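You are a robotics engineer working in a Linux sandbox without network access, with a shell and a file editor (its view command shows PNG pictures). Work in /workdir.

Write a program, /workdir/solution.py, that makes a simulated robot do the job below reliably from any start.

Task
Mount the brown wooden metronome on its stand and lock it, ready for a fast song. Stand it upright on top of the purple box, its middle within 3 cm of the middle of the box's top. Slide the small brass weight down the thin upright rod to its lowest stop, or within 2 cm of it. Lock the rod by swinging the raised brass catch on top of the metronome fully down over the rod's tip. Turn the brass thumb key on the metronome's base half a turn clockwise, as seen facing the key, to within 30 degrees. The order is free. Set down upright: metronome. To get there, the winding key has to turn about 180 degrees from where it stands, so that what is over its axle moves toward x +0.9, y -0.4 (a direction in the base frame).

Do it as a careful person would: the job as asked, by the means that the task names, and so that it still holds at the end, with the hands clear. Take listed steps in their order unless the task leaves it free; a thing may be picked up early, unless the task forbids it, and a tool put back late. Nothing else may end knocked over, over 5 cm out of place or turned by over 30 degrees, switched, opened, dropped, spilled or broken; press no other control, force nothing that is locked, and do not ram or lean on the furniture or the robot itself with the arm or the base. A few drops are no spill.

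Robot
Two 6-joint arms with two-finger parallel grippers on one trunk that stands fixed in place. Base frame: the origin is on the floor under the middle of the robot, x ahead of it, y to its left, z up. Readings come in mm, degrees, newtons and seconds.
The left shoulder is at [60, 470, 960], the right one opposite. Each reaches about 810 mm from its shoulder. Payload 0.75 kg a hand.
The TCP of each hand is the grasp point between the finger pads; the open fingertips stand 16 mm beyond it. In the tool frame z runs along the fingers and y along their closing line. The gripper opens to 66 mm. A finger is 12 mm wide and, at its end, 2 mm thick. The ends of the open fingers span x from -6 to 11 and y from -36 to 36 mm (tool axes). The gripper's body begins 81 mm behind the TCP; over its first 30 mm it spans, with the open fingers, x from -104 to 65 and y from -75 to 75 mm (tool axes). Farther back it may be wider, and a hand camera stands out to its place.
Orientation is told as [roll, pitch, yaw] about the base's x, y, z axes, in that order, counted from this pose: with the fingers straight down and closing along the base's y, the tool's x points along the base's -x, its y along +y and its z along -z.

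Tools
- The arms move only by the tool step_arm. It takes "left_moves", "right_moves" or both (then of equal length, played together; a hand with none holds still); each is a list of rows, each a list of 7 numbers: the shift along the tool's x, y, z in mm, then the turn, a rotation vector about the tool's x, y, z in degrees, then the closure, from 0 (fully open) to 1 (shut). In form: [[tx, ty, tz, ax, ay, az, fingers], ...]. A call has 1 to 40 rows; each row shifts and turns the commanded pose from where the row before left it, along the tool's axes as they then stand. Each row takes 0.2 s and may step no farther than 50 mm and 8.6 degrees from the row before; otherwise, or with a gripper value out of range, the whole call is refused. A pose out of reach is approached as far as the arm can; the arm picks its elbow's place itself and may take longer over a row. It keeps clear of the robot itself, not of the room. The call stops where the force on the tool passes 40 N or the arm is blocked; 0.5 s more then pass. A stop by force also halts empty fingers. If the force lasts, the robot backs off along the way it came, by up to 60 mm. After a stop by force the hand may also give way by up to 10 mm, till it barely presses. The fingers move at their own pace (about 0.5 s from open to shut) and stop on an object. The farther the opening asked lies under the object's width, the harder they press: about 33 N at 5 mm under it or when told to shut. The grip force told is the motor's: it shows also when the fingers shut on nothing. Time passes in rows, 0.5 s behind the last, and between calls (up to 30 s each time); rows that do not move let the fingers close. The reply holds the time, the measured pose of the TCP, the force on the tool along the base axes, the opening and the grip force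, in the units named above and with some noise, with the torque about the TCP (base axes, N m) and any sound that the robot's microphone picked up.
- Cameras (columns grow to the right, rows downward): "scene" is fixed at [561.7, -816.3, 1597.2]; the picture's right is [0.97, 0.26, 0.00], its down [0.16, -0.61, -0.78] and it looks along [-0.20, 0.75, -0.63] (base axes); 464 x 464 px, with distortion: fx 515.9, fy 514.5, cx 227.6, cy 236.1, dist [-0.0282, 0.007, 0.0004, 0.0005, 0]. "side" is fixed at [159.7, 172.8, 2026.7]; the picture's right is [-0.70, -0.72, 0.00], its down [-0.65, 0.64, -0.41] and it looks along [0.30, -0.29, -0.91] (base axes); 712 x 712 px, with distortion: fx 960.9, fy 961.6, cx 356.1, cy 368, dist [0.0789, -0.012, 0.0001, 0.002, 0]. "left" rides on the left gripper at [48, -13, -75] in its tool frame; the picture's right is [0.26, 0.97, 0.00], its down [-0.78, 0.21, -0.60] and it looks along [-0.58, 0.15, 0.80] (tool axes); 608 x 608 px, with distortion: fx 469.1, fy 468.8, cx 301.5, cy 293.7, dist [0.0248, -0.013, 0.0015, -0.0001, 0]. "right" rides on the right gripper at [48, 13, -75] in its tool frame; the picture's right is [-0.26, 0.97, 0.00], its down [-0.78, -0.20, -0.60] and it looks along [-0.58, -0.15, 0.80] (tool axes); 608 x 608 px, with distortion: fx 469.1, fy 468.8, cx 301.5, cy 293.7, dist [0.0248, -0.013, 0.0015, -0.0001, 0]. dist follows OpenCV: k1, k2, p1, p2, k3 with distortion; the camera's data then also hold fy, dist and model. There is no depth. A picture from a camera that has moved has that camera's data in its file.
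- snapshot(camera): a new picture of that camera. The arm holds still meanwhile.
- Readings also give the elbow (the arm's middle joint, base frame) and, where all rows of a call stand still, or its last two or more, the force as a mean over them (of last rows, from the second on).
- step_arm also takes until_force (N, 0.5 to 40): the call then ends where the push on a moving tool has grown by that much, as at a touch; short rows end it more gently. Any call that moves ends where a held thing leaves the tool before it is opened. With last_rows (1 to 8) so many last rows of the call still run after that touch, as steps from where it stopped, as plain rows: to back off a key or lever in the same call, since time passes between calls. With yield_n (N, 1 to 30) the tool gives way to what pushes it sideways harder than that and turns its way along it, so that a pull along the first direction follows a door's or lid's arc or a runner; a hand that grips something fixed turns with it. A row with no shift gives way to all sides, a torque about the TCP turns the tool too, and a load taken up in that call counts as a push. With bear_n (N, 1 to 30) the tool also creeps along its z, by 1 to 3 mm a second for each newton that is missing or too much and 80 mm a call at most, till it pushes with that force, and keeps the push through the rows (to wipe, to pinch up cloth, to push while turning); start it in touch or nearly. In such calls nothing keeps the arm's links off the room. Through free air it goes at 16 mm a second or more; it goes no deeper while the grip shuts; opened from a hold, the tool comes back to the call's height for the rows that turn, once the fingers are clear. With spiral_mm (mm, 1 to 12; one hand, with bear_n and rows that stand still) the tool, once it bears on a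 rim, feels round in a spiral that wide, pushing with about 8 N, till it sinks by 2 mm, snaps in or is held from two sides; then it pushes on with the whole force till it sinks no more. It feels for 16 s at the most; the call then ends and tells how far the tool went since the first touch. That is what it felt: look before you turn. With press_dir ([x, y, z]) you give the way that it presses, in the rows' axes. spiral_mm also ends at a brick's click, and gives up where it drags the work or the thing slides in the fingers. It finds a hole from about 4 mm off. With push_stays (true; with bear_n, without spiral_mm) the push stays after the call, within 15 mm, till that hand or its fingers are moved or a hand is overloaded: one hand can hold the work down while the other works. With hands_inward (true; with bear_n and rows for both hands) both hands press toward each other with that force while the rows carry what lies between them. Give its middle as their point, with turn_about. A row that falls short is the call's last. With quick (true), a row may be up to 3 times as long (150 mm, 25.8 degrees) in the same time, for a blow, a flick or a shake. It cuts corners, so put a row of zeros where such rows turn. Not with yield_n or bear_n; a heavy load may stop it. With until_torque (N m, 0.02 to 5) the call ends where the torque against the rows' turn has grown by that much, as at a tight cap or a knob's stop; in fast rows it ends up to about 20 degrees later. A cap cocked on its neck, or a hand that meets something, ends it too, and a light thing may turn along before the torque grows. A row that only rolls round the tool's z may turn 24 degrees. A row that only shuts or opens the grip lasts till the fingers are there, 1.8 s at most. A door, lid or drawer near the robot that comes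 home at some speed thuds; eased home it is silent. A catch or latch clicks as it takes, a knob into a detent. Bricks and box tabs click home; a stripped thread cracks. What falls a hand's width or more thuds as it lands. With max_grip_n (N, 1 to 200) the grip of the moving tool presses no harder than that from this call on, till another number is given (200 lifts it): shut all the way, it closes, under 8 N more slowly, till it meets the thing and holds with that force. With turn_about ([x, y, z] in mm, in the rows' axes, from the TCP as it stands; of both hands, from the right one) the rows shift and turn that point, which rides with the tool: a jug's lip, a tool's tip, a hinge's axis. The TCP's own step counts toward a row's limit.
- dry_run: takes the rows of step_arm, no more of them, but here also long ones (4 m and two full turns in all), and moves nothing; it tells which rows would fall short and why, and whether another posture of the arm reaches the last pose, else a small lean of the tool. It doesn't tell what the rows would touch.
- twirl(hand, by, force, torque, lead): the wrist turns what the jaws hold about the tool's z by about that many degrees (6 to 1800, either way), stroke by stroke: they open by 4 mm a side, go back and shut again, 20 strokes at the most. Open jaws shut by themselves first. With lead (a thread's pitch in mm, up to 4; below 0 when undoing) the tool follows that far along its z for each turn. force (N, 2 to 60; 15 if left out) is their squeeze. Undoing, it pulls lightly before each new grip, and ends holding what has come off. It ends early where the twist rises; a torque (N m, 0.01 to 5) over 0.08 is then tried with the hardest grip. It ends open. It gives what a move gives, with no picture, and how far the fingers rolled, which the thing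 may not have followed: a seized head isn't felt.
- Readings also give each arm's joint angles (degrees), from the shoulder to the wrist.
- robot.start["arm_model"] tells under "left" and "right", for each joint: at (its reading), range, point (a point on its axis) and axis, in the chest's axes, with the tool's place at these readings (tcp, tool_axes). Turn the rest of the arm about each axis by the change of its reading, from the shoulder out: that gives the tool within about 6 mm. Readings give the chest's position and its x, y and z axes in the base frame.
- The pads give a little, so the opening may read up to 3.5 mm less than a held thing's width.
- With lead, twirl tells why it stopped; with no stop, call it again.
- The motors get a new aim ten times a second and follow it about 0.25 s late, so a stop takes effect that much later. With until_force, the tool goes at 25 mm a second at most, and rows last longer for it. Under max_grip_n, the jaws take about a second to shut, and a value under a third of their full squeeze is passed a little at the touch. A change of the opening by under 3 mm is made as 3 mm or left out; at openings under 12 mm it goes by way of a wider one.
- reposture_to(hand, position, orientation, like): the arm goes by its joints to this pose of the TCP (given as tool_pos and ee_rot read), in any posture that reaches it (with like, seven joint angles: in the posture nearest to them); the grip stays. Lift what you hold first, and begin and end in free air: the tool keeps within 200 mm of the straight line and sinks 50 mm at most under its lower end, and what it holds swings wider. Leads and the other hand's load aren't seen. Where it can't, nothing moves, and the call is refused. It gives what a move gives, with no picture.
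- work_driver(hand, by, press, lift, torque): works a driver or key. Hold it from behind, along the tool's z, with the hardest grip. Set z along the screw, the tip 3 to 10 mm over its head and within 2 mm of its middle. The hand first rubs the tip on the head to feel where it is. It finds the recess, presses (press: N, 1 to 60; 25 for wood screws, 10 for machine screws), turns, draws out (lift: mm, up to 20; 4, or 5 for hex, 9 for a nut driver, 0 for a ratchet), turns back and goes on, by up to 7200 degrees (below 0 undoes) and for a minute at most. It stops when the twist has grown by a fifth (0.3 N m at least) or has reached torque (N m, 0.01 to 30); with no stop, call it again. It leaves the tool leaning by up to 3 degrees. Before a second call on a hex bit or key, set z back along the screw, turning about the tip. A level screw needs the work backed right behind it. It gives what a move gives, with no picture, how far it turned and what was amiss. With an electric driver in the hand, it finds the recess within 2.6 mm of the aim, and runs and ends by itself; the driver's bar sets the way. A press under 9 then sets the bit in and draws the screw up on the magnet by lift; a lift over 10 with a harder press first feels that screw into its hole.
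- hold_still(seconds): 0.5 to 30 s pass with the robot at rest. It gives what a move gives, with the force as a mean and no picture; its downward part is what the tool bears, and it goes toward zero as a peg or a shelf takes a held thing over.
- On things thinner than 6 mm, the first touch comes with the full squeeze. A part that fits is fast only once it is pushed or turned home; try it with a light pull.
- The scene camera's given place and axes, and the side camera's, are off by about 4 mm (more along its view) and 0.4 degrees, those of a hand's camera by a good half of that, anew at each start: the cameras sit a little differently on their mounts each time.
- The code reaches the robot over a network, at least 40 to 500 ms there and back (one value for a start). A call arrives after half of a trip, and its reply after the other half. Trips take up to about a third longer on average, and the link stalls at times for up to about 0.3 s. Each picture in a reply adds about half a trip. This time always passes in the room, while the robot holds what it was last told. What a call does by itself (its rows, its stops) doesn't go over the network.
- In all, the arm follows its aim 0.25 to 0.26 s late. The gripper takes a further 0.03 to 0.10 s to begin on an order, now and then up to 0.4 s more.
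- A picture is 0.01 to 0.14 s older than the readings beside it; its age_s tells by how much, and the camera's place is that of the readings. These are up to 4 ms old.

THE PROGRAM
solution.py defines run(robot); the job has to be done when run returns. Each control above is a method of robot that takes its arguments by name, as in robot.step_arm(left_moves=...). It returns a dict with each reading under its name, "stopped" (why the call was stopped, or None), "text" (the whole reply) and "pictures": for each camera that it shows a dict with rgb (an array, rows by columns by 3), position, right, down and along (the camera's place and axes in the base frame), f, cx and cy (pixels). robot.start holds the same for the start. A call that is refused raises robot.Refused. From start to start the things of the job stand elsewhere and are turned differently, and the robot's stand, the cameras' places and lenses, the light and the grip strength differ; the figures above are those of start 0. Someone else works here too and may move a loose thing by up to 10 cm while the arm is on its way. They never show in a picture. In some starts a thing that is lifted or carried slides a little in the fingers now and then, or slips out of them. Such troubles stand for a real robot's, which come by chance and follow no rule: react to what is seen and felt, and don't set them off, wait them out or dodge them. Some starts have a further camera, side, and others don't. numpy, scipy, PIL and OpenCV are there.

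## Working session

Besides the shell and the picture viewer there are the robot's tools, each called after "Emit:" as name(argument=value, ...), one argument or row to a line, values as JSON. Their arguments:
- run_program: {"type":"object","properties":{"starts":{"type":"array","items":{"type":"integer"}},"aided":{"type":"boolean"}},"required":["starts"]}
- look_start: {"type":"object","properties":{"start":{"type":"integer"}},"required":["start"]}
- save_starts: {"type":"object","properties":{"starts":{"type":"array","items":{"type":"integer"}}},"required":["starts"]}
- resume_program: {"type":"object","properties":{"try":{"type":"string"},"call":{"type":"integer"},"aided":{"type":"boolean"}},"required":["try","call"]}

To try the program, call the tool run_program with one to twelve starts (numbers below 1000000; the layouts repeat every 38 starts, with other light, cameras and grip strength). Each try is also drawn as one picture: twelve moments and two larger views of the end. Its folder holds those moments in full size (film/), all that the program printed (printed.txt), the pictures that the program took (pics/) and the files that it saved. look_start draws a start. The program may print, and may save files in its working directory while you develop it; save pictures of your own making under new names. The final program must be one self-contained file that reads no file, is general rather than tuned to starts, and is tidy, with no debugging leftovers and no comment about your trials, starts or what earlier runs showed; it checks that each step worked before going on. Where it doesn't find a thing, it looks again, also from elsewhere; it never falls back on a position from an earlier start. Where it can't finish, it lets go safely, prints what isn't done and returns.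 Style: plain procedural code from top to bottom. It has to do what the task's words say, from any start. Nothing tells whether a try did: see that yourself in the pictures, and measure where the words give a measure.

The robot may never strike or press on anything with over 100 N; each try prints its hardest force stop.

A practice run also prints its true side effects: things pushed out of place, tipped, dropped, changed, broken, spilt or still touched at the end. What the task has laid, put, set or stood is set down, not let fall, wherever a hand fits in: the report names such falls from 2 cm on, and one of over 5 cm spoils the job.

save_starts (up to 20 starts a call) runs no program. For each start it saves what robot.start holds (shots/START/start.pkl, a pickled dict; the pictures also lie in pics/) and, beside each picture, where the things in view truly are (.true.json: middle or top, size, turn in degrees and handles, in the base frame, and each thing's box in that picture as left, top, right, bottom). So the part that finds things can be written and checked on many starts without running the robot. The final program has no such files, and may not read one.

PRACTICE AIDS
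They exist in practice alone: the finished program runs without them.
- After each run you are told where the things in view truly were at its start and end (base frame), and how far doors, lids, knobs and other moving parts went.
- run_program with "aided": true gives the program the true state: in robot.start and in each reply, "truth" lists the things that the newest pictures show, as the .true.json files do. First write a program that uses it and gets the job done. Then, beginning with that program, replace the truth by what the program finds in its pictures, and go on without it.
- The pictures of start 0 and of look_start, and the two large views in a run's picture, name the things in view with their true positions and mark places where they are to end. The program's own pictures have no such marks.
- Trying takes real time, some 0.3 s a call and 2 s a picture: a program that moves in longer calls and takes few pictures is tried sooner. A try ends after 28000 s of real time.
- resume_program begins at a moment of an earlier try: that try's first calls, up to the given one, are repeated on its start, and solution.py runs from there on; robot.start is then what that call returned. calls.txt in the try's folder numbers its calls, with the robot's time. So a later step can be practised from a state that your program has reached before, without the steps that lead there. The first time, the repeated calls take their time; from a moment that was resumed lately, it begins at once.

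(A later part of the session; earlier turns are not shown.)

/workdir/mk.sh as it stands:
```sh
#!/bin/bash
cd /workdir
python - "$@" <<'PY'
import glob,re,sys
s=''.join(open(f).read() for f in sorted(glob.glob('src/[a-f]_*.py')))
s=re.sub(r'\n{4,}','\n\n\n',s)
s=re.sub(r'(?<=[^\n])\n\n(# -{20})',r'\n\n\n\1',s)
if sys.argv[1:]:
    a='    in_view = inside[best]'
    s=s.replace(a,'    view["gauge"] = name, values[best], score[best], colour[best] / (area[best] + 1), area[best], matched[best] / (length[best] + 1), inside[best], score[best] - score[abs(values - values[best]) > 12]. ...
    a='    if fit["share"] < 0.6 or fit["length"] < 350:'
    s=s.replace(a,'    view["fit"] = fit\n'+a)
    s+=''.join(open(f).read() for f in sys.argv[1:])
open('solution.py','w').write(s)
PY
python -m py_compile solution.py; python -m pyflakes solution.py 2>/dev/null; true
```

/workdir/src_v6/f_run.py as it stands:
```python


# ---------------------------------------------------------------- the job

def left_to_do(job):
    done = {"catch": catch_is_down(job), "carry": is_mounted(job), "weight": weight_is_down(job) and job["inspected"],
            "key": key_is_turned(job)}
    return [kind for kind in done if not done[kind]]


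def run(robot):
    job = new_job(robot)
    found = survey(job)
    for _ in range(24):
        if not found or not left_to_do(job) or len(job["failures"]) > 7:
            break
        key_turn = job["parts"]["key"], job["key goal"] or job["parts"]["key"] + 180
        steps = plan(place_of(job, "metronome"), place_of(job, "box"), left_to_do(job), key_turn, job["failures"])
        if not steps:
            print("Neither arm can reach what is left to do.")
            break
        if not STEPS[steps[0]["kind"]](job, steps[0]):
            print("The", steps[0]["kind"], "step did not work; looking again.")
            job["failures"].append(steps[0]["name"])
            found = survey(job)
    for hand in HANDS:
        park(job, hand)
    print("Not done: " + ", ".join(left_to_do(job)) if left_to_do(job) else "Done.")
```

```bash
cd /workdir && cat src/e_steps.py src/f_run.py
```

```text
# ---------------------------------------------------------------- finding the things

WORK_AREA = [(x, y) for x in (330, 550) for y in (-220, 0, 220)]
BOX_AREA = [(x, y) for x in (420, 660) for y in (-280, -60, 160, 380)]
CASE_PARTS = "base", "tower", "scale", "key", "catch"
LEAST_SCORE = {"metronome": 0.6, "box": 0.45}
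DRAWN_BACK = np.array([0.0, -50, 120, 0, 105, 0])


def new_job(robot):
    job = {"robot": robot, "mean": np.zeros(len(FIRST_SPREAD)), "spread": FIRST_SPREAD.copy(), "arms": {},
           "parts": {"weight": 153.0, "catch": 80.0, "key": 0.0}, "key goal": None, "inspected": False, "failures": [],
           "box doubted": False, "rod leans": False, "lean": np.eye(4),
           "cameras": [name for name in ("scene", "side") if name in robot.start["pictures"]]}
    for hand in HANDS:
        picture, pose = robot.start["pictures"][hand], read_pose(hand, robot.start)
        arm = {"robot": robot, "hand": hand, "aim": pose, "aim_known": False, "closure": 0.0, "loaded": False,
               "clicks": 0, "side": np.zeros(6), "trail": np.zeros((2, 6)), "offsets": job["mean"][SLOTS[hand]],
               "told mount": inv(pose) @ camera_pose(picture)}
        take_reading(arm, robot.start)
        arm["camera"] = fit_mount(picture, arm["told mount"])
        job["arms"][hand] = arm
    return job


def surroundings(job, hand):
    return obstacles_for(hand, metronome_pose(job), place_of(job, "box"))


def park(job, hand):
    """Draw an arm back, out of the other's way and of the cameras' view."""
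    arm = job["arms"][hand]
    return abs(joints_of(arm) - DRAWN_BACK).max() < 8 or travel(arm, DRAWN_BACK, surroundings(job, hand))


def fixed_views(job):
    """New pictures from the fixed cameras, with the arms left out."""
    views = []
    for name in job["cameras"]:
        picture = job["robot"].snapshot(camera=name)["pictures"][name]
        views.append(prepared(picture, camera_pose(picture)))
        for arm in job["arms"].values():
            ignore_arm(views[-1], arm)
    return views


def find_box(views, metronome, places, slop=0.2):
    """The box's likeliest pose, leaving out what the metronome covers."""
    views = [dict(view, free=view["free"].copy(), maps={}) for view in views]
    for view in views if metronome is not None else ():
        ignore(view, metronome, metronome_parts().values(), 3)
    return search_table(views, shape(box_parts()), purple, TABLE_Z, places, range(0, 180, 15), 150, slop)


def find_both(job, views, slop, leans=()):
    """The likeliest poses of the metronome, on the table, on the box or fallen over, and of the box."""
    model, yaws = shape(metronome_parts(**job["parts"]), CASE_PARTS), range(0, 360, 15)
    box = find_box(views, None, BOX_AREA, slop)
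    metronome = search_table(views, model, wooden, TABLE_Z, WORK_AREA + BOX_AREA, yaws, 150, slop)
    raised = search_table(views, model, wooden, TABLE_Z + BOX_SIZE[2], [box["pose"][:2, 3]], yaws, 70, slop)
    if raised["score"] > metronome["score"] - 0.05 and level_distance(raised["pose"], box["pose"]) < 90:
        metronome = raised
    metronome["lean"], upright = np.eye(4), metronome["score"]
    for lean in leans if upright < 0.7 else ():
        model = shape(leaning(lean, metronome_parts(**job["parts"])), CASE_PARTS)
        fallen = search_table(views, model, wooden, TABLE_Z, WORK_AREA + BOX_AREA, yaws, 150, 4)
        if fallen["score"] > max(metronome["score"], upright + 0.1):
            metronome = dict(fallen, lean=lean)
    return {"metronome": metronome, "box": find_box(views, metronome["pose"] @ metronome["lean"], BOX_AREA, slop)}


def compare(job, views, metronome):
    """Check the believed places in each fixed camera's picture; tells whether the box is there, moved or unseen."""
    model, box = shape(metronome_parts(**job["parts"]), CASE_PARTS), place_of(job, "box")
    fits = [find_box([view], metronome, [box[:2, 3]]) for view in views]
    best = max(fits, key=lambda fit: fit["score"])
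    agreed = [fit["score"] for camera, fit in zip(job["cameras"], fits) if confirm(job, camera, "box", fit)]
    moved = best["score"] > max([0.45] + agreed) + 0.17
    if moved:
        believe(job, "box", best["pose"], 15, 5)
    for camera, view, fit in zip(job["cameras"], views, fits):
        if moved:
            confirm(job, camera, "box", fit)
        confirm(job, camera, "metronome", search_table([view], model, wooden, metronome[2, 3], [metronome[:2, 3]],
                                                       yaw_of(metronome) + np.array([-6, 0, 6]), 45))
    return "moved" if moved else "there" if agreed else "unseen"


def survey(job):
    """Find both things with the fixed cameras; failing that, look from the hands as well."""
    for hand in HANDS:
        park(job, hand)
    fixed = fixed_views(job)
    fits = find_both(job, fixed, 0.2, [lying_pose(up) for up in UP_WHEN_LYING if job["failures"]])
    found = {name: fit for name, fit in fits.items() if fit["score"] > LEAST_SCORE[name]}
    for azimuth, hand in itertools.product((25, 65), HANDS):
        arm, pose = job["arms"][hand], shift(290, -270 * MIRROR[hand], 1290) @ aimed(azimuth * MIRROR[hand], 70)
        if len(found) < 2 and travel(arm, postures(hand, pose)[0], []):
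            fits = find_both(job, [hand_view(arm)], 2)
            found = {**{name: fit for name, fit in fits.items() if fit["score"] > 0.66}, **found}
            travel(arm, DRAWN_BACK, [])
    if len(found) < 2:
        print("Not found:", ", ".join(name for name in LEAST_SCORE if name not in found))
        return False
    for name, fit in found.items():
        believe(job, name, fit["pose"], 30, 6)
    job["lean"] = found["metronome"]["lean"]
    if not has_fallen(job):
        compare(job, fixed, place_of(job, "metronome"))
    return True


# ---------------------------------------------------------------- steps

def look(job, arm, *names):
    """The metronome's pose in a new picture from the hand; None unless the named parts can be read too."""
    view, parts = hand_view(arm), job["parts"]
    met = sight(job, arm, view, "metronome", shape(leaning(job["lean"], metronome_parts(**parts))))
    if met is not None and has_fallen(job):
        met = met @ job["lean"]
        job["lean"] = inv(place_of(job, "metronome")) @ met
    for name in names if met is not None else ():
        value = gauge(view, met, parts, name)
        if value is None:
            return None
        parts[name] += wrap(value - parts[name], 180) if name == "key" else value - parts[name]
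    return met


def approach(job, step, far=(), near=()):
    """Look from the step's far place, then from its near one until two looks agree; returns the metronome's pose."""
    arm, way = job["arms"][step["hand"]], step["way"]
    if not all(park(job, hand) for hand in HANDS if hand != step["hand"]):
        return None
    if not travel(arm, step["joints"], surroundings(job, step["hand"])):
        return None
    met = look(job, arm, *far)
    stops = way[:2]
    for _ in range(3):
        if met is None or not glide(arm, [met @ pose for pose in stops], 15):
            return None
        expected = inv(pose_of(arm)) @ metronome_pose(job)
        met, stops = look(job, arm, *near), way[1:2]
        if met is not None and agree(expected, inv(pose_of(arm)) @ met):
            return met
    return None


def agree(a, b):
    middle = shift(0, 0, 150)
    change = step_between(a @ middle, b @ middle)
    return norm(change[:3]) < 6 and norm(change[3:]) < 3


def withdraw(job, arm, stops):
    """Draw the hand back through these poses and open it."""
    doubt(job, "metronome", 3, 2)
    return glide(arm, stops, 10, free=False) and set_gap(arm, 66)


def catch_is_down(job):
    return job["parts"]["catch"] < 10


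def weight_is_down(job):
    return job["parts"]["weight"] < WEIGHT_LOWEST + 9


def key_is_turned(job):
    return job["key goal"] is not None and job["parts"]["key"] > job["key goal"] - 16


def is_mounted(job):
    metronome = place_of(job, "metronome")
    return is_raised(metronome) and level_distance(metronome, place_of(job, "box")) < 18


def close_catch(job, step):
    arm, way = job["arms"][step["hand"]], step["way"]
    met = approach(job, step, near=["catch"])
    if met is None:
        return False
    if not catch_is_down(job):
        clicks = arm["clicks"]
        if set_gap(arm, 5) and glide(arm, [met @ way[2]]) and settle(arm, met @ way[3]):
            press(arm, [met @ pose for pose in way[4:]], 4)
        above = shift(0, 0, (met @ way[2] - pose_of(arm))[2, 3] - 25) @ pose_of(arm)
        if not withdraw(job, arm, [above, met @ shift(0, 0, -25) @ way[2], met @ way[1]]):
            return False
        job["parts"]["catch"] = 0.0 if arm["clicks"] > clicks else 27.0
        met = look(job, arm) if catch_is_down(job) else look(job, arm, "catch")
        job["rod leans"] = met is not None and 14 < job["parts"]["catch"] < 38
    return met is not None and glide(arm, [met @ way[0]], 15) and catch_is_down(job)


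def centre_rod(job, step):
    """Pinch the rod upright, since the catch stops on the tip of a rod that leans."""
    arm, way = job["arms"][step["hand"]], step["way"]
    met = approach(job, step)
    if met is None:
        return False
    if set_gap(arm, 14) and settle(arm, met @ way[2], 0.8) and glide(arm, [met @ way[3]], 6) and set_gap(arm, 0):
        job["rod leans"] = False
    return set_gap(arm, 20) and withdraw(job, arm, [met @ pose for pose in way[2::-1]]) and not job["rod leans"]


def lower_weight(job, step):
    """Push the weight down unless it is there already; this also inspects the catch."""
    arm, way = job["arms"][step["hand"]], step["way"]
    met = approach(job, step, far=["weight"], near=["catch"])
    if met is None:
        return False
    if weight_is_down(job) or not catch_is_down(job):
        job["inspected"] = True
        return glide(arm, [met @ way[0]], 15)
    if set_gap(arm, 12) and settle(arm, met @ way[2]) and glide(arm, [met @ way[3]], 6):
        press(arm, [met @ way[4]], 6)
    above = shift(0, 0, 12) @ pose_of(arm)
    if not withdraw(job, arm, [above, met @ shift(0, -50, 12) @ inv(met) @ above, met @ way[0]]):
        return False
    job["inspected"] = look(job, arm, "weight", "catch") is not None
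    return job["inspected"] and weight_is_down(job)


def turn_key(job, step):
    arm, parts = job["arms"][step["hand"]], job["parts"]
    met = approach(job, step, near=["key"])
    if met is None:
        return False
    if job["key goal"] is None:
        job["key goal"] = parts["key"] + 180
    start = angle = parts["key"]
    job["inspected"] = False
    if set_gap(arm, 22) and settle(arm, met @ key_pose(-100, start)) and press(arm, [met @ key_pose(-71, start)], 6) \
            and set_gap(arm, 0) and 2 < arm["gap"] < 9:
        joints, roll = joints_of(arm), np.eye(6)[5] * MIRROR[step["hand"]]
        follow(arm, [joints + a * roll for a in np.linspace(0, job["key goal"] - start, 29)[1:]], False, 2)
        angle = start + (joints_of(arm) - joints) @ roll
    parts["key"] = angle
    if not set_gap(arm, 22) or not withdraw(job, arm, [met @ key_pose(-165, angle)]):
        return False
    return look(job, arm, "key") is not None and key_is_turned(job)


# ---------------------------------------------------------------- carrying
# A grip holds the tool's pose in the metronome's frame as it was taken, and how far that has slid down since.

def holds(arm):
    return arm["gap"] > 25


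def held_at(grip):
    return shift(0, 0, grip["slide"]) @ grip["taken"]


def hanging(arm, grip):
    return pose_of(arm) @ inv(held_at(grip))


def slide_mark(arm, taken):
    """A measure that grows as the tower slides down: by the opening on its tapered sides, else by its top's edge."""
    if abs(taken[0, 1]) > 0.7:
        return -arm["gap"] / TOWER_TAPER
    view, x = hand_view(arm), math.copysign(14.6, taken[0, 3] - 100 * taken[0, 2])
    rim = np.linspace((x, -8, 220.3), (x, 33, 220.3), 8)
    for slide in range(50, -8, -1):
        pose = pose_of(arm) @ inv(taken) @ shift(0, 0, -slide)
        if np.median(nearest_edges(view, pose, np.stack([rim[:-1], rim[1:]], 1), 5)[2]) > 0.92:
            return slide
    return None


def grasp(arm, met, way):
    return settle(arm, met @ way[2]) and press(arm, [met @ way[3]], 8) and set_gap(arm, 0) and 40 < arm["gap"] < 60


def still_held(arm, grip):
    """Tells whether the metronome is in the fingers, and notes how far it has slid."""
    mark = slide_mark(arm, grip["taken"]) if holds(arm) else None
    if mark is not None and grip["mark"] is not None:
        grip["slide"] = max(0, mark - grip["mark"])
    return holds(arm)


def rise(arm, grip, pose):
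    """Lift the held metronome until it hangs about as high as this pose."""
    for extra in (0, 6, 12):
        if (pose - hanging(arm, grip))[2, 3] < 6:
            return True
        lifted = glide(arm, [shift(0, 0, extra) @ pose @ held_at(grip)], 8, free=False, tries=2)
        if not still_held(arm, grip) or not lifted or grip["slide"] > grip["allowed"]:
            return False
    return (pose - hanging(arm, grip))[2, 3] < 10


def set_down(arm, grip, place):
    """Lower the held metronome past the height at which it should stand; tells whether something bears it."""
    pose, depth = place @ held_at(grip), 8
    for _ in range(7):
        before = pose_of(arm)
        unhindered = press(arm, [shift(0, 0, -depth) @ pose], 5)
        height = (pose_of(arm) - pose)[2, 3]
        if not holds(arm) or height < -12:
            return False
        if unhindered and depth > 8 and (before - pose_of(arm))[2, 3] < 2.5:
            break
        depth += 8 * unhindered
    if height > 45:
        return False
    arm["loaded"] = False
    press(arm, [shift(0, 0, -2) @ pose_of(arm)], 6)
    return True


def bring(job, arm, grip, goal):
    """Carry the metronome to above a place, checking the grip after lifting, before the box and at the end."""
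    here = hanging(arm, grip)
    if level_distance(here, goal) < 6 and abs(wrap(yaw_of(here) - yaw_of(goal))) < 10:
        return True
    way = carry_way(here, goal, place_of(job, "box"))
    first = way[0].copy()
    first[2, 3] = min(first[2, 3], max(here[2, 3], TABLE_Z) + HALF_WAY_UP)
    low = len(list(itertools.takewhile(lambda pose: pose[2, 3] <= TABLE_Z + HALF_WAY_UP, way)))
    if not rise(arm, grip, first):
        return False
    for leg in filter(None, (way[1:low], way[low:])):
        moved = glide(arm, [pose @ held_at(grip) for pose in leg], 25, 5, tries=2)
        if not still_held(arm, grip) or not moved or grip["slide"] > grip["allowed"]:
            return False
    return True


def deliver(job, arm, grip, goal):
    """Bring the metronome to above a place, look where it and the box now are, and make up for the difference."""
    for looked in (False, True):
        box = place_of(job, "box")
        if is_raised(goal):
            goal = standing(*box[:2, 3], goal[2, 3], yaw_of(goal))
        elif room_between(goal, box) < 8:
            return None
        if not bring(job, arm, grip, goal):
            return None
        if not looked:
            here = hanging(arm, grip)
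            believe_held(job, arm, held_at(grip), here[2, 3])
            compare(job, fixed_views(job), here)
    return goal


def footing(metronome, box, start):
    """Where the hanging metronome would stand if it were lowered; None over the edge of the box."""
    if level_distance(metronome, start) < 12:
        return start
    if room_between(metronome, box) > 12:
        return standing(*metronome[:2, 3], TABLE_Z, yaw_of(metronome))
    if level_distance(metronome, box) < 22:
        return standing(*metronome[:2, 3], TABLE_Z + BOX_SIZE[2], yaw_of(metronome))
    return None


def convey(job, arm, start, goal):
    """Take the gripped metronome to its goal, or after trouble to the first safe place; tells whether it stands."""
    grip = {"taken": inv(start) @ pose_of(arm), "slide": 0, "allowed": 10}
    grip["mark"] = slide_mark(arm, grip["taken"])
    for aim in (goal, goal, start, goal, start):
        place = deliver(job, arm, grip, aim)
        if place is None:
            place = footing(hanging(arm, grip), place_of(job, "box"), start)
        if holds(arm) and place is not None and set_down(arm, grip, place):
            believe_held(job, arm, held_at(grip), place[2, 3])
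            return True
        if not holds(arm):
            print("The metronome slipped from the hand.")
            return False
        grip["allowed"] = math.inf
    here = hanging(arm, grip)
    set_down(arm, grip, standing(*here[:2, 3], TABLE_Z, yaw_of(here)))
    return False


def carry(job, step):
    """Take the metronome to the step's goal, unless the box first has to be looked for with the arm out of the way."""
    arm, way = job["arms"][step["hand"]], step["way"]
    met = approach(job, step)
    if met is None:
        return False
    seen = inv(pose_of(arm)) @ met
    box = compare(job, fixed_views(job), met)
    met = pose_of(arm) @ seen
    job["box doubted"] = box == "unseen" and not job["box doubted"]
    if box == "moved" or job["box doubted"]:
        return glide(arm, [met @ way[0]], 15) and survey(job)
    job["inspected"], stands = False, False
    if grasp(arm, met, way):
        arm["loaded"], trail = True, arm["trail"].copy()
        stands = convey(job, arm, met, step["goal"])
        arm["loaded"], arm["trail"] = False, trail
    place = place_of(job, "metronome") if stands else pose_of(arm) @ inv(way[3])
    if not set_gap(arm, 66) or not withdraw(job, arm, [place @ pose for pose in way[2::-1]]) or not stands:
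        return False
    met = look(job, arm)
    if met is None:
        return False
    compare(job, fixed_views(job), met)
    return is_mounted(job) if is_raised(step["goal"]) else level_distance(met, step["goal"]) < 40


def stand_up(job, step):
    """Take the fallen metronome by its tower and tip it back onto its base."""
    arm, way = job["arms"][step["hand"]], step["way"]
    met = approach(job, step)
    if met is None:
        return False
    if grasp(arm, met, way):
        grip = {"taken": inv(met) @ pose_of(arm), "slide": 0}
        arm["loaded"] = True
        if glide(arm, [pose @ grip["taken"] for pose in tipping_way(met, step["goal"])], 25, 8, free=False):
            set_down(arm, grip, step["goal"])
        arm["loaded"] = False
    place = pose_of(arm) @ inv(way[3])
    if not set_gap(arm, 66) or not withdraw(job, arm, [place @ pose for pose in way[2::-1]]):
        return False
    believe(job, "metronome", step["goal"], 30, 6)
    job["lean"] = np.eye(4)
    return survey(job) and not has_fallen(job)


STEPS = {"righting": stand_up, "rod": centre_rod, "catch": close_catch, "carry": carry, "weight": lower_weight,
         "key": turn_key}


# ---------------------------------------------------------------- the job

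def left_to_do(job):
    done = {"rod": not job["rod leans"], "catch": catch_is_down(job), "carry": is_mounted(job),
            "weight": weight_is_down(job) and job["inspected"], "key": key_is_turned(job)}
    return [kind for kind in done if not done[kind]]


def run(robot):
    job = new_job(robot)
    found = survey(job)
    for _ in range(24):
        if not found or not left_to_do(job) or len(job["failures"]) > 7:
            break
        key_turn = job["parts"]["key"], job["key goal"] or job["parts"]["key"] + 180
        metronome, box = metronome_pose(job), place_of(job, "box")
        if has_fallen(job):
            print("The metronome has fallen over.")
            job["key goal"] = key_turn[1]
            steps = plan_righting(metronome, box, job["failures"])
        else:
            steps = plan(metronome, box, left_to_do(job), key_turn, job["failures"])
        if not steps:
            print("Neither arm can reach what is left to do.")
            break
        if not STEPS[steps[0]["kind"]](job, steps[0]):
            print("The", steps[0]["kind"], "step did not work; looking again.")
            job["failures"].append(steps[0]["name"])
            found = survey(job)
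    for hand in HANDS:
        park(job, hand)
    print("Not done: " + ", ".join(left_to_do(job)) if left_to_do(job) else "Done.")
```

```bash
cd /workdir && cat src/d_plan.py; cat dev/fall.py dev/dbg.py dev/after.py dev/c0.py
```

```text
# ---------------------------------------------------------------- the hand's ways, in the metronome's frame
# Each way begins with a far and a near place from which the hand's camera looks. At azimuth 0 the hand
# comes from the front, at 180 from behind.

def fingertip(y, z, pitch, azimuth=0):
    """Tool pose with the lowest corner of the fingertips at y, z in the rod's plane."""
    return shift(0, y, z) @ aimed(90 + azimuth, pitch) @ shift(-8, 0, -16)


def around(distance, z, pitch, azimuth):
    """Tool pose with the fingertips that far short of the tower's middle."""
    return shift(0, TOWER_MIDDLE, 0) @ turn("z", azimuth) @ fingertip(-distance, z, pitch)


def grasp_way(pitch, azimuth):
    """Takes the tower over the metronome's centre of mass."""
    last = {0: 11.5, 90: 3, 180: -8.5}[abs(azimuth)]
    return [around(distance, z, pitch, azimuth)
            for distance, z in ((155, 100 + 1.8 * pitch), (80, 143 + pitch), (42, 181), (last, 179))]


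def weight_way(pitch, azimuth=0):
    """Straddles the rod between the weight and the catch, and comes down on the weight."""
    stops = (-140, 100 + 1.8 * pitch), (-75, 135 + pitch), (-42, 171), (-28.5, 170), (-28.5, WEIGHT_LOWEST - 2)
    return [fingertip(y, z, pitch, azimuth) for y, z in stops]


def catch_way(pitch, azimuth):
    """Comes down behind the raised catch and follows it through its arc."""
    outside = (155, 110 + 1.8 * pitch), (95, 195 + 0.7 * pitch), (70, 274)
    arc = (8, 274), (8, 251), (-8, 249), (-18, 243), (-25, 232), (-27.5, 224), (-27.5, 218)
    return ([around(distance, z, pitch, azimuth) for distance, z in outside]
            + [fingertip(y, z, pitch, azimuth) for y, z in arc])


def key_pose(y, angle):
    """Level tool on the key's axle, its fingers lying flat on a key that stands at this angle."""
    return shift(KEY_AXLE[0], y, KEY_AXLE[2]) @ aimed(90, 0, angle - 90)


def key_way(start, end):
    """Takes the key by its flats, turns it and draws back."""
    turning = [key_pose(-71, angle) for angle in np.linspace(start, end, 7)]
    return [key_pose(-185, start), key_pose(-140, start), *turning, key_pose(-140, end)]


def room_between(metronome, box):
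    """The room between the footprints of the two things; under 0 where they overlap."""
    outlines = carried(metronome, FOOTPRINT), carried(box, box_parts()["box"])
    own, other = (outline @ np.c_[metronome[:3, :2], box[:3, :2]] for outline in outlines)
    return np.maximum(own.min(0) - other.max(0), other.min(0) - own.max(0)).max()


def carry_way(start, goal, box):
    """The poses of the carried metronome: low over the table, half way up near the box, and just clear over it."""
    length, swing = level_distance(start, goal), wrap(yaw_of(goal) - yaw_of(start))
    shares = np.linspace(0, 1, 2 + int(max(length / 24, abs(swing) / 15)))
    poses = [standing(*(start[:3, 3] + s * (goal[:3, 3] - start[:3, 3])), yaw_of(start) + s * swing) for s in shares]
    for pose in poses:
        heights = BOX_SIZE[2] + 25, HALF_WAY_UP, HALF_WAY_UP, 20
        pose[2, 3] = TABLE_Z + np.interp(room_between(pose, box), (33, 48, 74, 90), heights)
    return poses


def tipping_way(start, goal):
    """The poses of the fallen metronome as it is raised by its tower, its foot just clear of the table."""
    return [footed(pose, TABLE_Z + 18) for pose in between(start, goal, 25, 8)]


# ---------------------------------------------------------------- planning

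def obstacles_for(hand, metronome, box, touching=False):
    """What an arm has to keep clear of: the box, the other arm, the room's sides, the table's far part."""
    far = max(metronome[0, 3], box[0, 3]) + 140
    blocks = [(box, (-48, -75, 0), (48, 75, 65)), (shift(0, 470 * MIRROR[hand], 0), (-60, -80, 900), (400, 80, 1500)),
              (np.eye(4), (-999, 660, 0), (2000, 999, 2000)), (np.eye(4), (-999, -999, 0), (2000, -660, 2000)),
              (np.eye(4), (far, -999, 0), (2000, 999, TABLE_Z + 130))]
    if not touching:
        blocks += [(metronome, (-55, -75, 0), (55, 45, 60)), (metronome, (-45, -45, 60), (45, 40, 262))]
    return [(pose, np.array(low), np.array(high)) for pose, low, high in blocks]


def ease(hand, flip, poses, obstacles=None):
    """How easily an arm follows these poses with its wrist flipped or not: up to 1, and under 0 where it can't.

    An empty hand has obstacles, and goes the same way back; the friction of a stretched arm then reads as a large
    force. A hand without obstacles is loaded, and the shoulder must be strong enough wherever it has to lift.
    """
    first = postures(hand, poses[0])
    path = joint_path(hand, poses, first[flip]) if first else None
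    if path is None:
        return -1
    path = np.array(path)
    span = 2 * 303 * np.cos(np.radians(path[:, 2] - ELBOW_BEND) / 2)
    margins = [1, (np.minimum(path - JOINT_LIMITS[:, 0], JOINT_LIMITS[:, 1] - path).min() - 5) / 15,
               (path[:, 2].min() - 36) / 24, (span.min() - 170) / 60, ((path[:, 4] * (-1) ** flip).min() - 8) / 12]
    if obstacles is None:
        lifting = [path[0]] + [a for a, b in zip(path[1:], path[2:-1]) if b[1] < a[1]]
        margins += [(SHOULDER_LIFTS - shoulder_load(hand, joints)) / 40 for joints in lifting]
    elif min(margins) > 0:
        margins += [(path[:, 2].min() - 44) / 18, (min(clearance(hand, q, obstacles) for q in path) - 2) / 10]
    return min(margins) - abs(path[:, 3]).max() / 2000


def cost_of(step):
    return 0.5 + 2 * (1 - step["score"]) ** 2 + 0.7 / step["score"]


def ways_for(kind, key_turn):
    """The ways to do a kind of step, each under its pitch and azimuth, with how well it suits."""
    if kind == "key":
        return {(0, 0): (key_way(*key_turn), 1)}
    steep, any_pitch = (40, 30, 50, 20), (30, 20, 40, 10, 50, 0)
    make, sides = {
        "catch": (catch_way, {0: (1, steep), 45: (0.85, steep), 90: (0.8, steep + (10, 0)), 135: (0.8, steep),
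                              180: (0.8, steep)}),
        "rod": (weight_way, {0: (1, (30, 20, 37, 10))}),
        "weight": (weight_way, {0: (1, (30, 20, 37, 10))}),
        "carry": (grasp_way, {0: (1, any_pitch), 90: (0.75, steep + (10,)), 180: (1, any_pitch)})}[kind]
    return {(pitch, wrap(sign * azimuth)): (make(pitch, sign * azimuth), merit - 0.02 * rank)
            for azimuth, (merit, pitches) in sides.items() for sign in (-1, 1) for rank, pitch in enumerate(pitches)}


def offers(kind, ways, metronome, box, failures):
    """The steps of one kind that an arm can do on the metronome in this pose, the easiest first."""
    found = []
    for hand in HANDS:
        obstacles = obstacles_for(hand, metronome, box, True)[kind == "key":]
        for angles, (way, merit) in ways.items():
            name, poses = (kind, hand, *angles), [metronome @ pose for pose in way]
            for flip, joints in enumerate(postures(hand, poses[0])):
                score = ease(hand, flip, poses, obstacles) * merit * 0.6 ** failures.count(name)
                if score > 0:
                    found.append({"kind": kind, "hand": hand, "name": name, "way": way, "flip": flip,
                                  "joints": joints, "score": score})
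    return sorted(found, key=cost_of)


def resting_places(metronome, box):
    """Where the metronome stands, and where it may be put: on the box, or on the table between the two."""
    (x, y), (box_x, box_y) = metronome[:2, 3], box[:2, 3]
    nearest = min(x, box_x, TABLE_NEAREST)
    spots = [(x, y)] + [(a, b) for a in (nearest, nearest + 70) if a < max(x, box_x)
                        for b in np.linspace(y, box_y, 2 + int(abs(box_y - y) / 80))]
    places = [metronome]
    for yaw in yaw_of(metronome) + np.arange(0, 360, 15):
        places.append(standing(box_x, box_y, TABLE_Z + BOX_SIZE[2], yaw))
        relays = [] if is_raised(metronome) else [standing(*spot, TABLE_Z, yaw) for spot in spots]
        places += [relay for relay in relays if room_between(relay, box) > 20]
    return places


def carry_ease(step, start, goal, box):
    path = [start] + carry_way(start, goal, box) + [goal]
    return ease(step["hand"], step["flip"], [pose @ step["way"][-1] for pose in path])


def plan_righting(metronome, box, failures):
    """A list of the one step that most easily tips the fallen metronome back onto its base, clear of the box."""
    ways, steps = ways_for("carry", None), []
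    grips = {(step["name"], step["flip"]): step for step in offers("carry", ways, metronome, box, failures)}
    for drag, yaw in itertools.product((0, 45, 90, 135), range(0, 360, 15)):
        x, y, _ = carried(metronome, (0, 0, drag - 45))
        goal = standing(max(x, TABLE_SAFE_FROM), y, TABLE_Z, yaw)
        swing, poses = norm(step_between(metronome, goal)[3:]), [metronome] + tipping_way(metronome, goal)
        for end in offers("carry", ways, goal, box, failures) if swing < 145 and room_between(goal, box) > 20 else ():
            grip = grips.get((end["name"], end["flip"]))
            if grip:
                score = min(grip["score"], end["score"], ease(end["hand"], end["flip"], poses @ end["way"][-1]))
                steps.append(dict(grip, kind="righting", goal=goal, score=score * (1.5 - swing / 180 - drag / 400)))
    return sorted((step for step in steps if step["score"] > 0), key=lambda step: -step["score"])[:1]


def plan(metronome, box, todo, key_turn, failures):
    """The cheapest list of steps that does what is left; the metronome may be set down and taken anew on the way.

    The catch comes first, since it only closes over a rod that stands upright, and the key comes last, since
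    a wound metronome swings unless it is locked.
    """
    ways = {kind: ways_for(kind, key_turn) for kind in ("rod", "catch", "weight", "key", "carry")}
    places, known = resting_places(metronome, box), {}

    def possible(kind, place):
        if (kind, place) not in known:
            known[kind, place] = offers(kind, ways[kind], places[place], box, failures)
        return known[kind, place]

    if todo[0] in ("rod", "catch") and possible(todo[0], 0):
        return possible(todo[0], 0)[:1]
    queue, done, order = [(0, 0, 0, tuple(todo), [])], set(), itertools.count(1)
    while queue:
        cost, _, place, left, steps = heapq.heappop(queue)
        last = steps[-1] if steps else {}
        if (place, left) in done:
            continue
        if "goal" in last and not last["weighed"]:
            score = min(last["score"], carry_ease(last, last["start"], last["goal"], box))
            if score > 0:
                weighed = dict(last, score=score, weighed=True)
                cost += cost_of(weighed) - cost_of(last)
                heapq.heappush(queue, (cost, next(order), place, left, steps[:-1] + [weighed]))
            continue
        if not left:
            return steps
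        done.add((place, left))
        here = places[place]
        moves = [(step, place, left[0], 0) for step in possible(left[0], place)[:1] if left[0] != "carry"]
        grips = {(step["name"], step["flip"]): step for step in possible("carry", place)}
        for goal, there in list(enumerate(places))[1:]:
            if is_raised(here) and not is_raised(there):
                continue
            extra = 1.5 + abs(wrap(yaw_of(there) - yaw_of(here))) / 300 + level_distance(here, there) / 1000
            for end in possible("carry", goal):
                grip = grips.get((end["name"], end["flip"]))
                if grip:
                    step = dict(grip, score=min(grip["score"], end["score"]), start=here, goal=there, weighed=False)
                    moves.append((step, goal, "carry" if is_raised(there) else None, extra))
        for step, goal, finished, extra in moves:
            rest = tuple(kind for kind in left if kind != finished)
            heapq.heappush(queue, (cost + cost_of(step) + extra, next(order), goal, rest, steps + [step]))
    return None

_glide, _new_job3, _bring = glide, new_job, bring
FALL = {}
def new_job(robot):
    FALL["rng"] = np.random.default_rng(int(np.asarray(robot.start["pictures"]["scene"]["rgb"]).sum()) + 1)
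    FALL["job"] = _new_job3(robot)
    return FALL["job"]
def bring(job, arm, grip, goal):
    FALL["grip"] = grip if is_raised(goal) and "done" not in FALL else None
    ok = _bring(job, arm, grip, goal)
    FALL["grip"] = None
    return ok
def glide(arm, stops, mm=12, deg=4, free=True, tries=4):
    grip = FALL.get("grip")
    if grip is None or mm != 25 or (stops[-1] @ inv(held_at(grip)))[2, 3] < TABLE_Z + 70:
        return _glide(arm, stops, mm, deg, free, tries)
    FALL["done"] = 1
    poses = [pose_of(arm)]
    for stop in stops:
        poses += between(poses[-1], stop, mm, deg)
    rooms = np.array([room_between(p @ inv(held_at(grip)), place_of(FALL["job"], "box")) for p in poses[1:]])
    want = FALL["rng"].uniform(-65, -5)
    k = int(np.argmax(rooms < want))
    log("PLAN DROP at room", round(rooms[k]), "of", rooms.round())
    path = joint_path(arm["hand"], poses[1:k + 2], joints_of(arm), -2)
    follow(arm, path)
    set_gap(arm, 66); set_gap(arm, 0)
    log("PLAN FELL", state())
    return False


# ---- development helpers
import pickle, traceback
LOG = open("log.txt", "w")
np.set_printoptions(suppress=True, linewidth=200)
def log(*a):
    print(*a, file=LOG, flush=True)
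LAST = {}
def spy(robot):
    step, snap, repo = robot.step_arm, robot.snapshot, robot.reposture_to
    def note(r):
        for t in r.get("truth") or []:
            LAST[t["name"]] = t
        LAST["n"] = LAST.get("n", 0) + 1
    def step_arm(**k):
        r = step(**k); note(r)
        h = "left" if "left_moves" in k else "right"
        extra = " ".join(l for l in r["text"].split("\n") if any(w in l for w in ("sound", "click", "thud", "heard")))[:80]
        log(f"  #{LAST['n']} t={r['time']} {h[0]} {len(k[h + '_moves'])}r f={np.round(r[h + '_ft_force']).astype(int)} gap={r[h + '_finger_gap']} z={r[h + '_tool_pos'][2]:.0f} q={np.delete(np.round(r[h + '_joint angles']).astype(int), 2)}", state(), ("STOP " + r["stopped"][:90]) if r["stopped"] else "", extra)
        return r
    def snapshot(**k):
        r = snap(**k); note(r)
        log(f"  #{LAST['n']} snap {k['camera']}")
        return r
    def reposture_to(**k):
        r = repo(**k); note(r)
        return r
    note(robot.start); LAST["n"] = 0
    robot.step_arm, robot.snapshot, robot.reposture_to = step_arm, snapshot, reposture_to
def state():
    m = LAST.get("metronome")
    if not m: return ""
    return f"| M {np.array(m['centre'], int)} y{m['yaw']:.0f} t{m['tilt']} B {np.array(LAST['pedal box']['centre'][:2], int)} " + " ".join(f"{n[0]}={LAST[k]['now']}" for n, k in (("w", "metronome weight"), ("c", "metronome catch"), ("k", "winding key"), ("p", "metronome pendulum")) if k in LAST)
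def tru(name):
    t = LAST[name]
    return standing(t["centre"][0], t["centre"][1], t["foot_top_z"][0], t["yaw"])
def save_overlay(view, pose, model):
    im = np.ascontiguousarray((255 * (np.clip(view["rgb"], 0, 255)[:, :, ::-1] / 255.) ** .6).astype(np.uint8))
    if pose is not None:
        for a, b in (pixels(view, pose, edge_pieces(view, pose, model, 6)) * 16).round().astype(int):
            cv2.line(im, tuple(map(int, a)), tuple(map(int, b)), (0, 255, 0), 1, cv2.LINE_AA, 4)
    cv2.imwrite(f"fit_{LAST.get('n', 0):03d}.jpg", im)
SIGHTS, BOXES = [], []
_sight, _gauge, _plan, _find_box, _find_both, _set_down, _run = sight, gauge, plan, find_box, find_both, set_down, run
def sight(job, arm, view, name, model):
    before = inv(pose_of(arm)) @ place_of(job, name)
    rec = dict(n=LAST.get("n"), hand=arm["hand"], name=name, gap=arm["gap"], parts=dict(job["parts"]), read=arm["read"].copy(), mean=job["mean"].copy(), spread=job["spread"].copy(), mount=arm["camera"]["mount"], truth=dict(LAST), gauged=[])
    pose = _sight(job, arm, view, name, model)
    rec.update(pose=pose, eye=view["eye"]); SIGHTS.append(rec); pickle.dump(SIGHTS, open("sights.pkl", "wb"))
    fit = view["fit"]
    save_overlay(view, pose if pose is not None else fit["pose"], model)
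    o = shift(0, 0, 150)
    log(f"sight #{LAST['n']} {fit['share']:.2f}/{fit['length']:.0f}{' moved' * fit['moved']}", *(["FAILED"] if pose is None else ["change", step_between(before @ o, inv(pose_of(arm)) @ pose @ o).round(1), "off", arm["offsets"].round(1), "at", job["mean"][SLOTS[name]].round(0)]))
    return pose
def gauge(view, pose, st, name):
    v = _gauge(view, pose, st, name)
    SIGHTS[-1]["gauged"].append(name); pickle.dump(SIGHTS, open("sights.pkl", "wb"))
    t = LAST.get({"weight": "metronome weight", "catch": "metronome catch", "key": "winding key"}[name])
    log("gauge", name, v, "true", t and t["now"] + 108 * (name == "weight"), np.round(view.get("gauge", (0, 0))[1:], 2))
    return v
def describe(st):
    return f"{st['kind']}:{st['hand'][0]}{st['name'][2]}@{st['name'][3]:.0f}" + (f"->{'box' if is_raised(st['goal']) else 'tab'}{st['goal'][:2,3].round()}{yaw_of(st['goal']):.0f}" if "goal" in st else "") + f"({st['score']:.1f})"
def plan(*a):
    steps = _plan(*a)
    log("PLAN", steps and " ".join(map(describe, steps)), state())
    return steps
_plan_righting = plan_righting
def plan_righting(*a):
    steps = _plan_righting(*a)
    log("PLAN", steps and " ".join(map(describe, steps)), "from", a[0][:3, 3].round(), a[0][2, :3].round(2), "top", a[0][:2, 2].round(2), state())
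    return steps
def find_box(views, metronome, places, slop=0.2):
    f = _find_box(views, metronome, places, slop)
    return f
_compare, _confirm, _send = compare, confirm, send
NOTES, MOVES = [], []
def confirm(job, camera, name, found):
    ok = _confirm(job, camera, name, found)
    NOTES.append(f"{camera[:2]}{name[0].upper()}{found['score']:.2f}{'' if ok else '!'}")
    return ok
def compare(job, views, metronome):
    BOXES.append(dict(n=LAST["n"], metronome=metronome, place=place_of(job, "box")[:2, 3], free=[np.packbits(v["free"]) for v in views], truth=dict(LAST))); pickle.dump(BOXES, open("boxes.pkl", "wb"))
    ok = _compare(job, views, metronome)
    err = [(job["mean"][SLOTS[n]][:2] - LAST[k]["centre"][:2]).round() for n, k in (("box", "pedal box"), ("metronome", "metronome")) if k in LAST]
    log(f"compare #{LAST['n']}", "" if ok == "there" else ok.upper(), *NOTES, "err", *err, "cams", job["mean"][20:].round()); NOTES.clear()
    return ok
def send(arm, poses):
    before = arm["read"].copy()
    ok = _send(arm, poses)
    r, h = arm["reading"], arm["hand"]
    MOVES.append(dict(n=LAST["n"], hand=h, ok=ok, known=arm["aim_known"], aim=arm["aim"].copy(), read=arm["read"].copy(), before=before, side=arm["side"].copy(), load=5.0 * arm["loaded"], gap=arm["gap"], trail=arm["trail"].copy(),
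                      force=r[h + "_ft_force"], torque=r[h + "_torque"], stopped=r["stopped"], poses=np.array(poses), offsets=arm["offsets"].copy(), who=[f.name for f in traceback.extract_stack()[-6:-1]], truth=LAST.get("metronome")))
    pickle.dump(MOVES, open("moves.pkl", "wb"))
    return ok
def find_both(job, views, slop, leans=()):
    f = _find_both(job, views, slop, leans)
    log("SURVEY", slop, *(f"{n} {v['score']:.2f} {v['pose'][:3, 3].round()} {yaw_of(v['pose']):.0f}" for n, v in f.items()), "up", f["metronome"]["lean"][2, :3].round(1), state())
    return f
def set_down(arm, grip, place):
    ok = _set_down(arm, grip, place)
    log("set_down", ok, "dz", round((hanging(arm, grip) - place)[2, 3], 1))
    return ok
_still_held = still_held
def still_held(arm, grip):
    ok = _still_held(arm, grip)
    m = LAST.get("metronome")
    log("held", ok, "slide", round(grip["slide"], 1), "mark", grip["mark"] and round(grip["mark"]), "zerr", m and round(hanging(arm, grip)[2, 3] - m["foot_top_z"][0], 1), "room", round(room_between(hanging(arm, grip), tru("pedal box"))) if m else "")
    return ok
def run(robot):
    spy(robot)
    try:
        _run(robot)
    except Exception:
        log(traceback.format_exc()); raise
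    log("END", state())

_run2, _new_job2 = run, new_job
def new_job(robot):
    job = _new_job2(robot)
    job["parts"]["catch"] = CATCH0
    job["failures"].append(("carry", "x", 0, 0))
    return job
def run(robot):
    rest = [[0] * 7] * 4
    last = robot.step_arm(left_moves=rest, right_moves=rest)
    pics = {}
    for c in ("scene", "side", "left", "right"):
        r = robot.snapshot(camera=c); pics.update(r["pictures"])
    robot.start = dict(last, pictures=pics)
    _run2(robot)
CATCH0 = 0.0
```

```bash
cd /workdir && ./mk.sh dev/dbg.py dev/after.py dev/c0.py && sed -n 40,56p runs/039_start255/calls.txt; grep -n "PLAN" runs/039_start255/log.txt | head; cat dev/lg.sh
```

```text
40 99.4 s step_arm
41 99.6 s snapshot
42 101.8 s step_arm
43 103.0 s step_arm
44 104.5 s step_arm
45 105.9 s step_arm
46 110.0 s step_arm
47 111.0 s step_arm
48 114.1 s step_arm
49 114.2 s snapshot
50 114.5 s snapshot
51 135.2 s step_arm
52 135.4 s snapshot
53 148.1 s step_arm
54 151.0 s step_arm
55 151.1 s snapshot
56 163.6 s step_arm
7:PLAN catch:l0@-90(0.4) | M [541  50 993] y-39 t0 B [497 204] w=45.0 c=80.0 k=-0.0
25:PLAN carry:l40@-90->box[496. 206.]-53(0.7) weight:l20@0(0.8) key:r0@0(0.7) | M [538  49 993] y-37 t0 B [497 204] w=45.0 c=-0.0 k=-0.0 p=0.3
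41:PLAN carry:l40@-90->box[496. 205.]-51(0.7) weight:l20@0(0.7) key:r0@0(0.8) | M [538  49 993] y-37 t0 B [497 204] w=45.0 c=-0.0 k=-0.0 p=0.3
58:PLAN DROP at room -29 of [  39.   39.   28.   17.   -6.  -29.  -51.  -74.  -96. -119.]
62:PLAN FELL | M [ 402 -161  914] y-39 t111 B [497 204] w=-0.0 c=0.7 k=-18.0 p=0.4
83:PLAN [] from [ 761. -724.  947.] [ 0.97  0.   -0.24] top [ 0.09 -0.97] | M [ 402 -161  914] y-39 t111 B [497 204] w=-0.0 c=0.7 k=-18.0 p=0.4
#!/bin/bash
# lg.sh run start from to : compact log
sed -n "${3:-1},${4:-999}p" /workdir/runs/$1_start$2/log.txt | grep -v " snap " | sed -e 's/ w=.*c=/ c=/; s/ k=-\?0.0//; s/\[ */[/g; s/  */ /g; s/\.\]/]/g; s/\. / /g; s/ off \[[^]]*\]//; s/STOP stopped in row \([0-9]*\)[^:]*: the \([a-z]*\).*/STOP\1 \2/; s/ t=[0-9.]*//' | cut -c1-${W:-150}
```

Emit:
resume_program(
  try="039_start255",
  call=48,
  aided=true,
)

```text
start 255: the program ran to its end; ended at 345 s after 96 calls; force stops 0; side effects: none; picture: runs/042_start255/film.png
truly, at the start (base frame, mm): metronome middle [541.0, 50.0, 993.0], turned -39.0 degrees; pedal box middle [497.0, 204.0, 912.0], turned 91.0 degrees; metronome weight middle [523.0, 28.0, 1033.0], slid to 45.0 (shut 0.0, open 90.0); metronome catch middle [531.0, 37.0, 1119.0], turned to 80.0 degrees (shut 0.0, open 80.0); winding key middle [521.0, -14.0, 910.0], turned to -0.0 degrees (shut 0.0, open 360.0)
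truly, at the end (base frame, mm): metronome middle [500.0, 201.0, 1057.0], turned -152.0 degrees; pedal box middle [497.0, 204.0, 912.0], turned 91.0 degrees; metronome weight middle [487.0, 226.0, 1053.0], slid to -0.0 (shut 0.0, open 90.0); metronome catch middle [487.0, 225.0, 1164.0], turned to -0.0 degrees (shut 0.0, open 80.0); winding key middle [449.0, 245.0, 975.0], turned to 179.6 degrees (shut 0.0, open 360.0); metronome pendulum middle [487.0, 225.0, 1083.0], turned to 0.4 degrees (shut -28.0, open 28.0)
truly, parts that move: metronome weight slides from 0 (shut) to 90 (open) mm: 45 at the start, -0 to 45 on the way, -0 at the end; metronome catch turns from 0 (shut) to 80 (open) degrees: 80 at the start, -0 to 80 on the way, -0 at the end; winding key turns from 0 (shut) to 360 (open) degrees: -0 at the start, -18.5 to 179.6 on the way, 179.6 at the end; metronome pendulum turns from -28 (shut) to 28 (open) degrees: 0 at the start, 0 to 0.4 on the way, 0.4 at the end
The metronome has fallen over.
Done.
```

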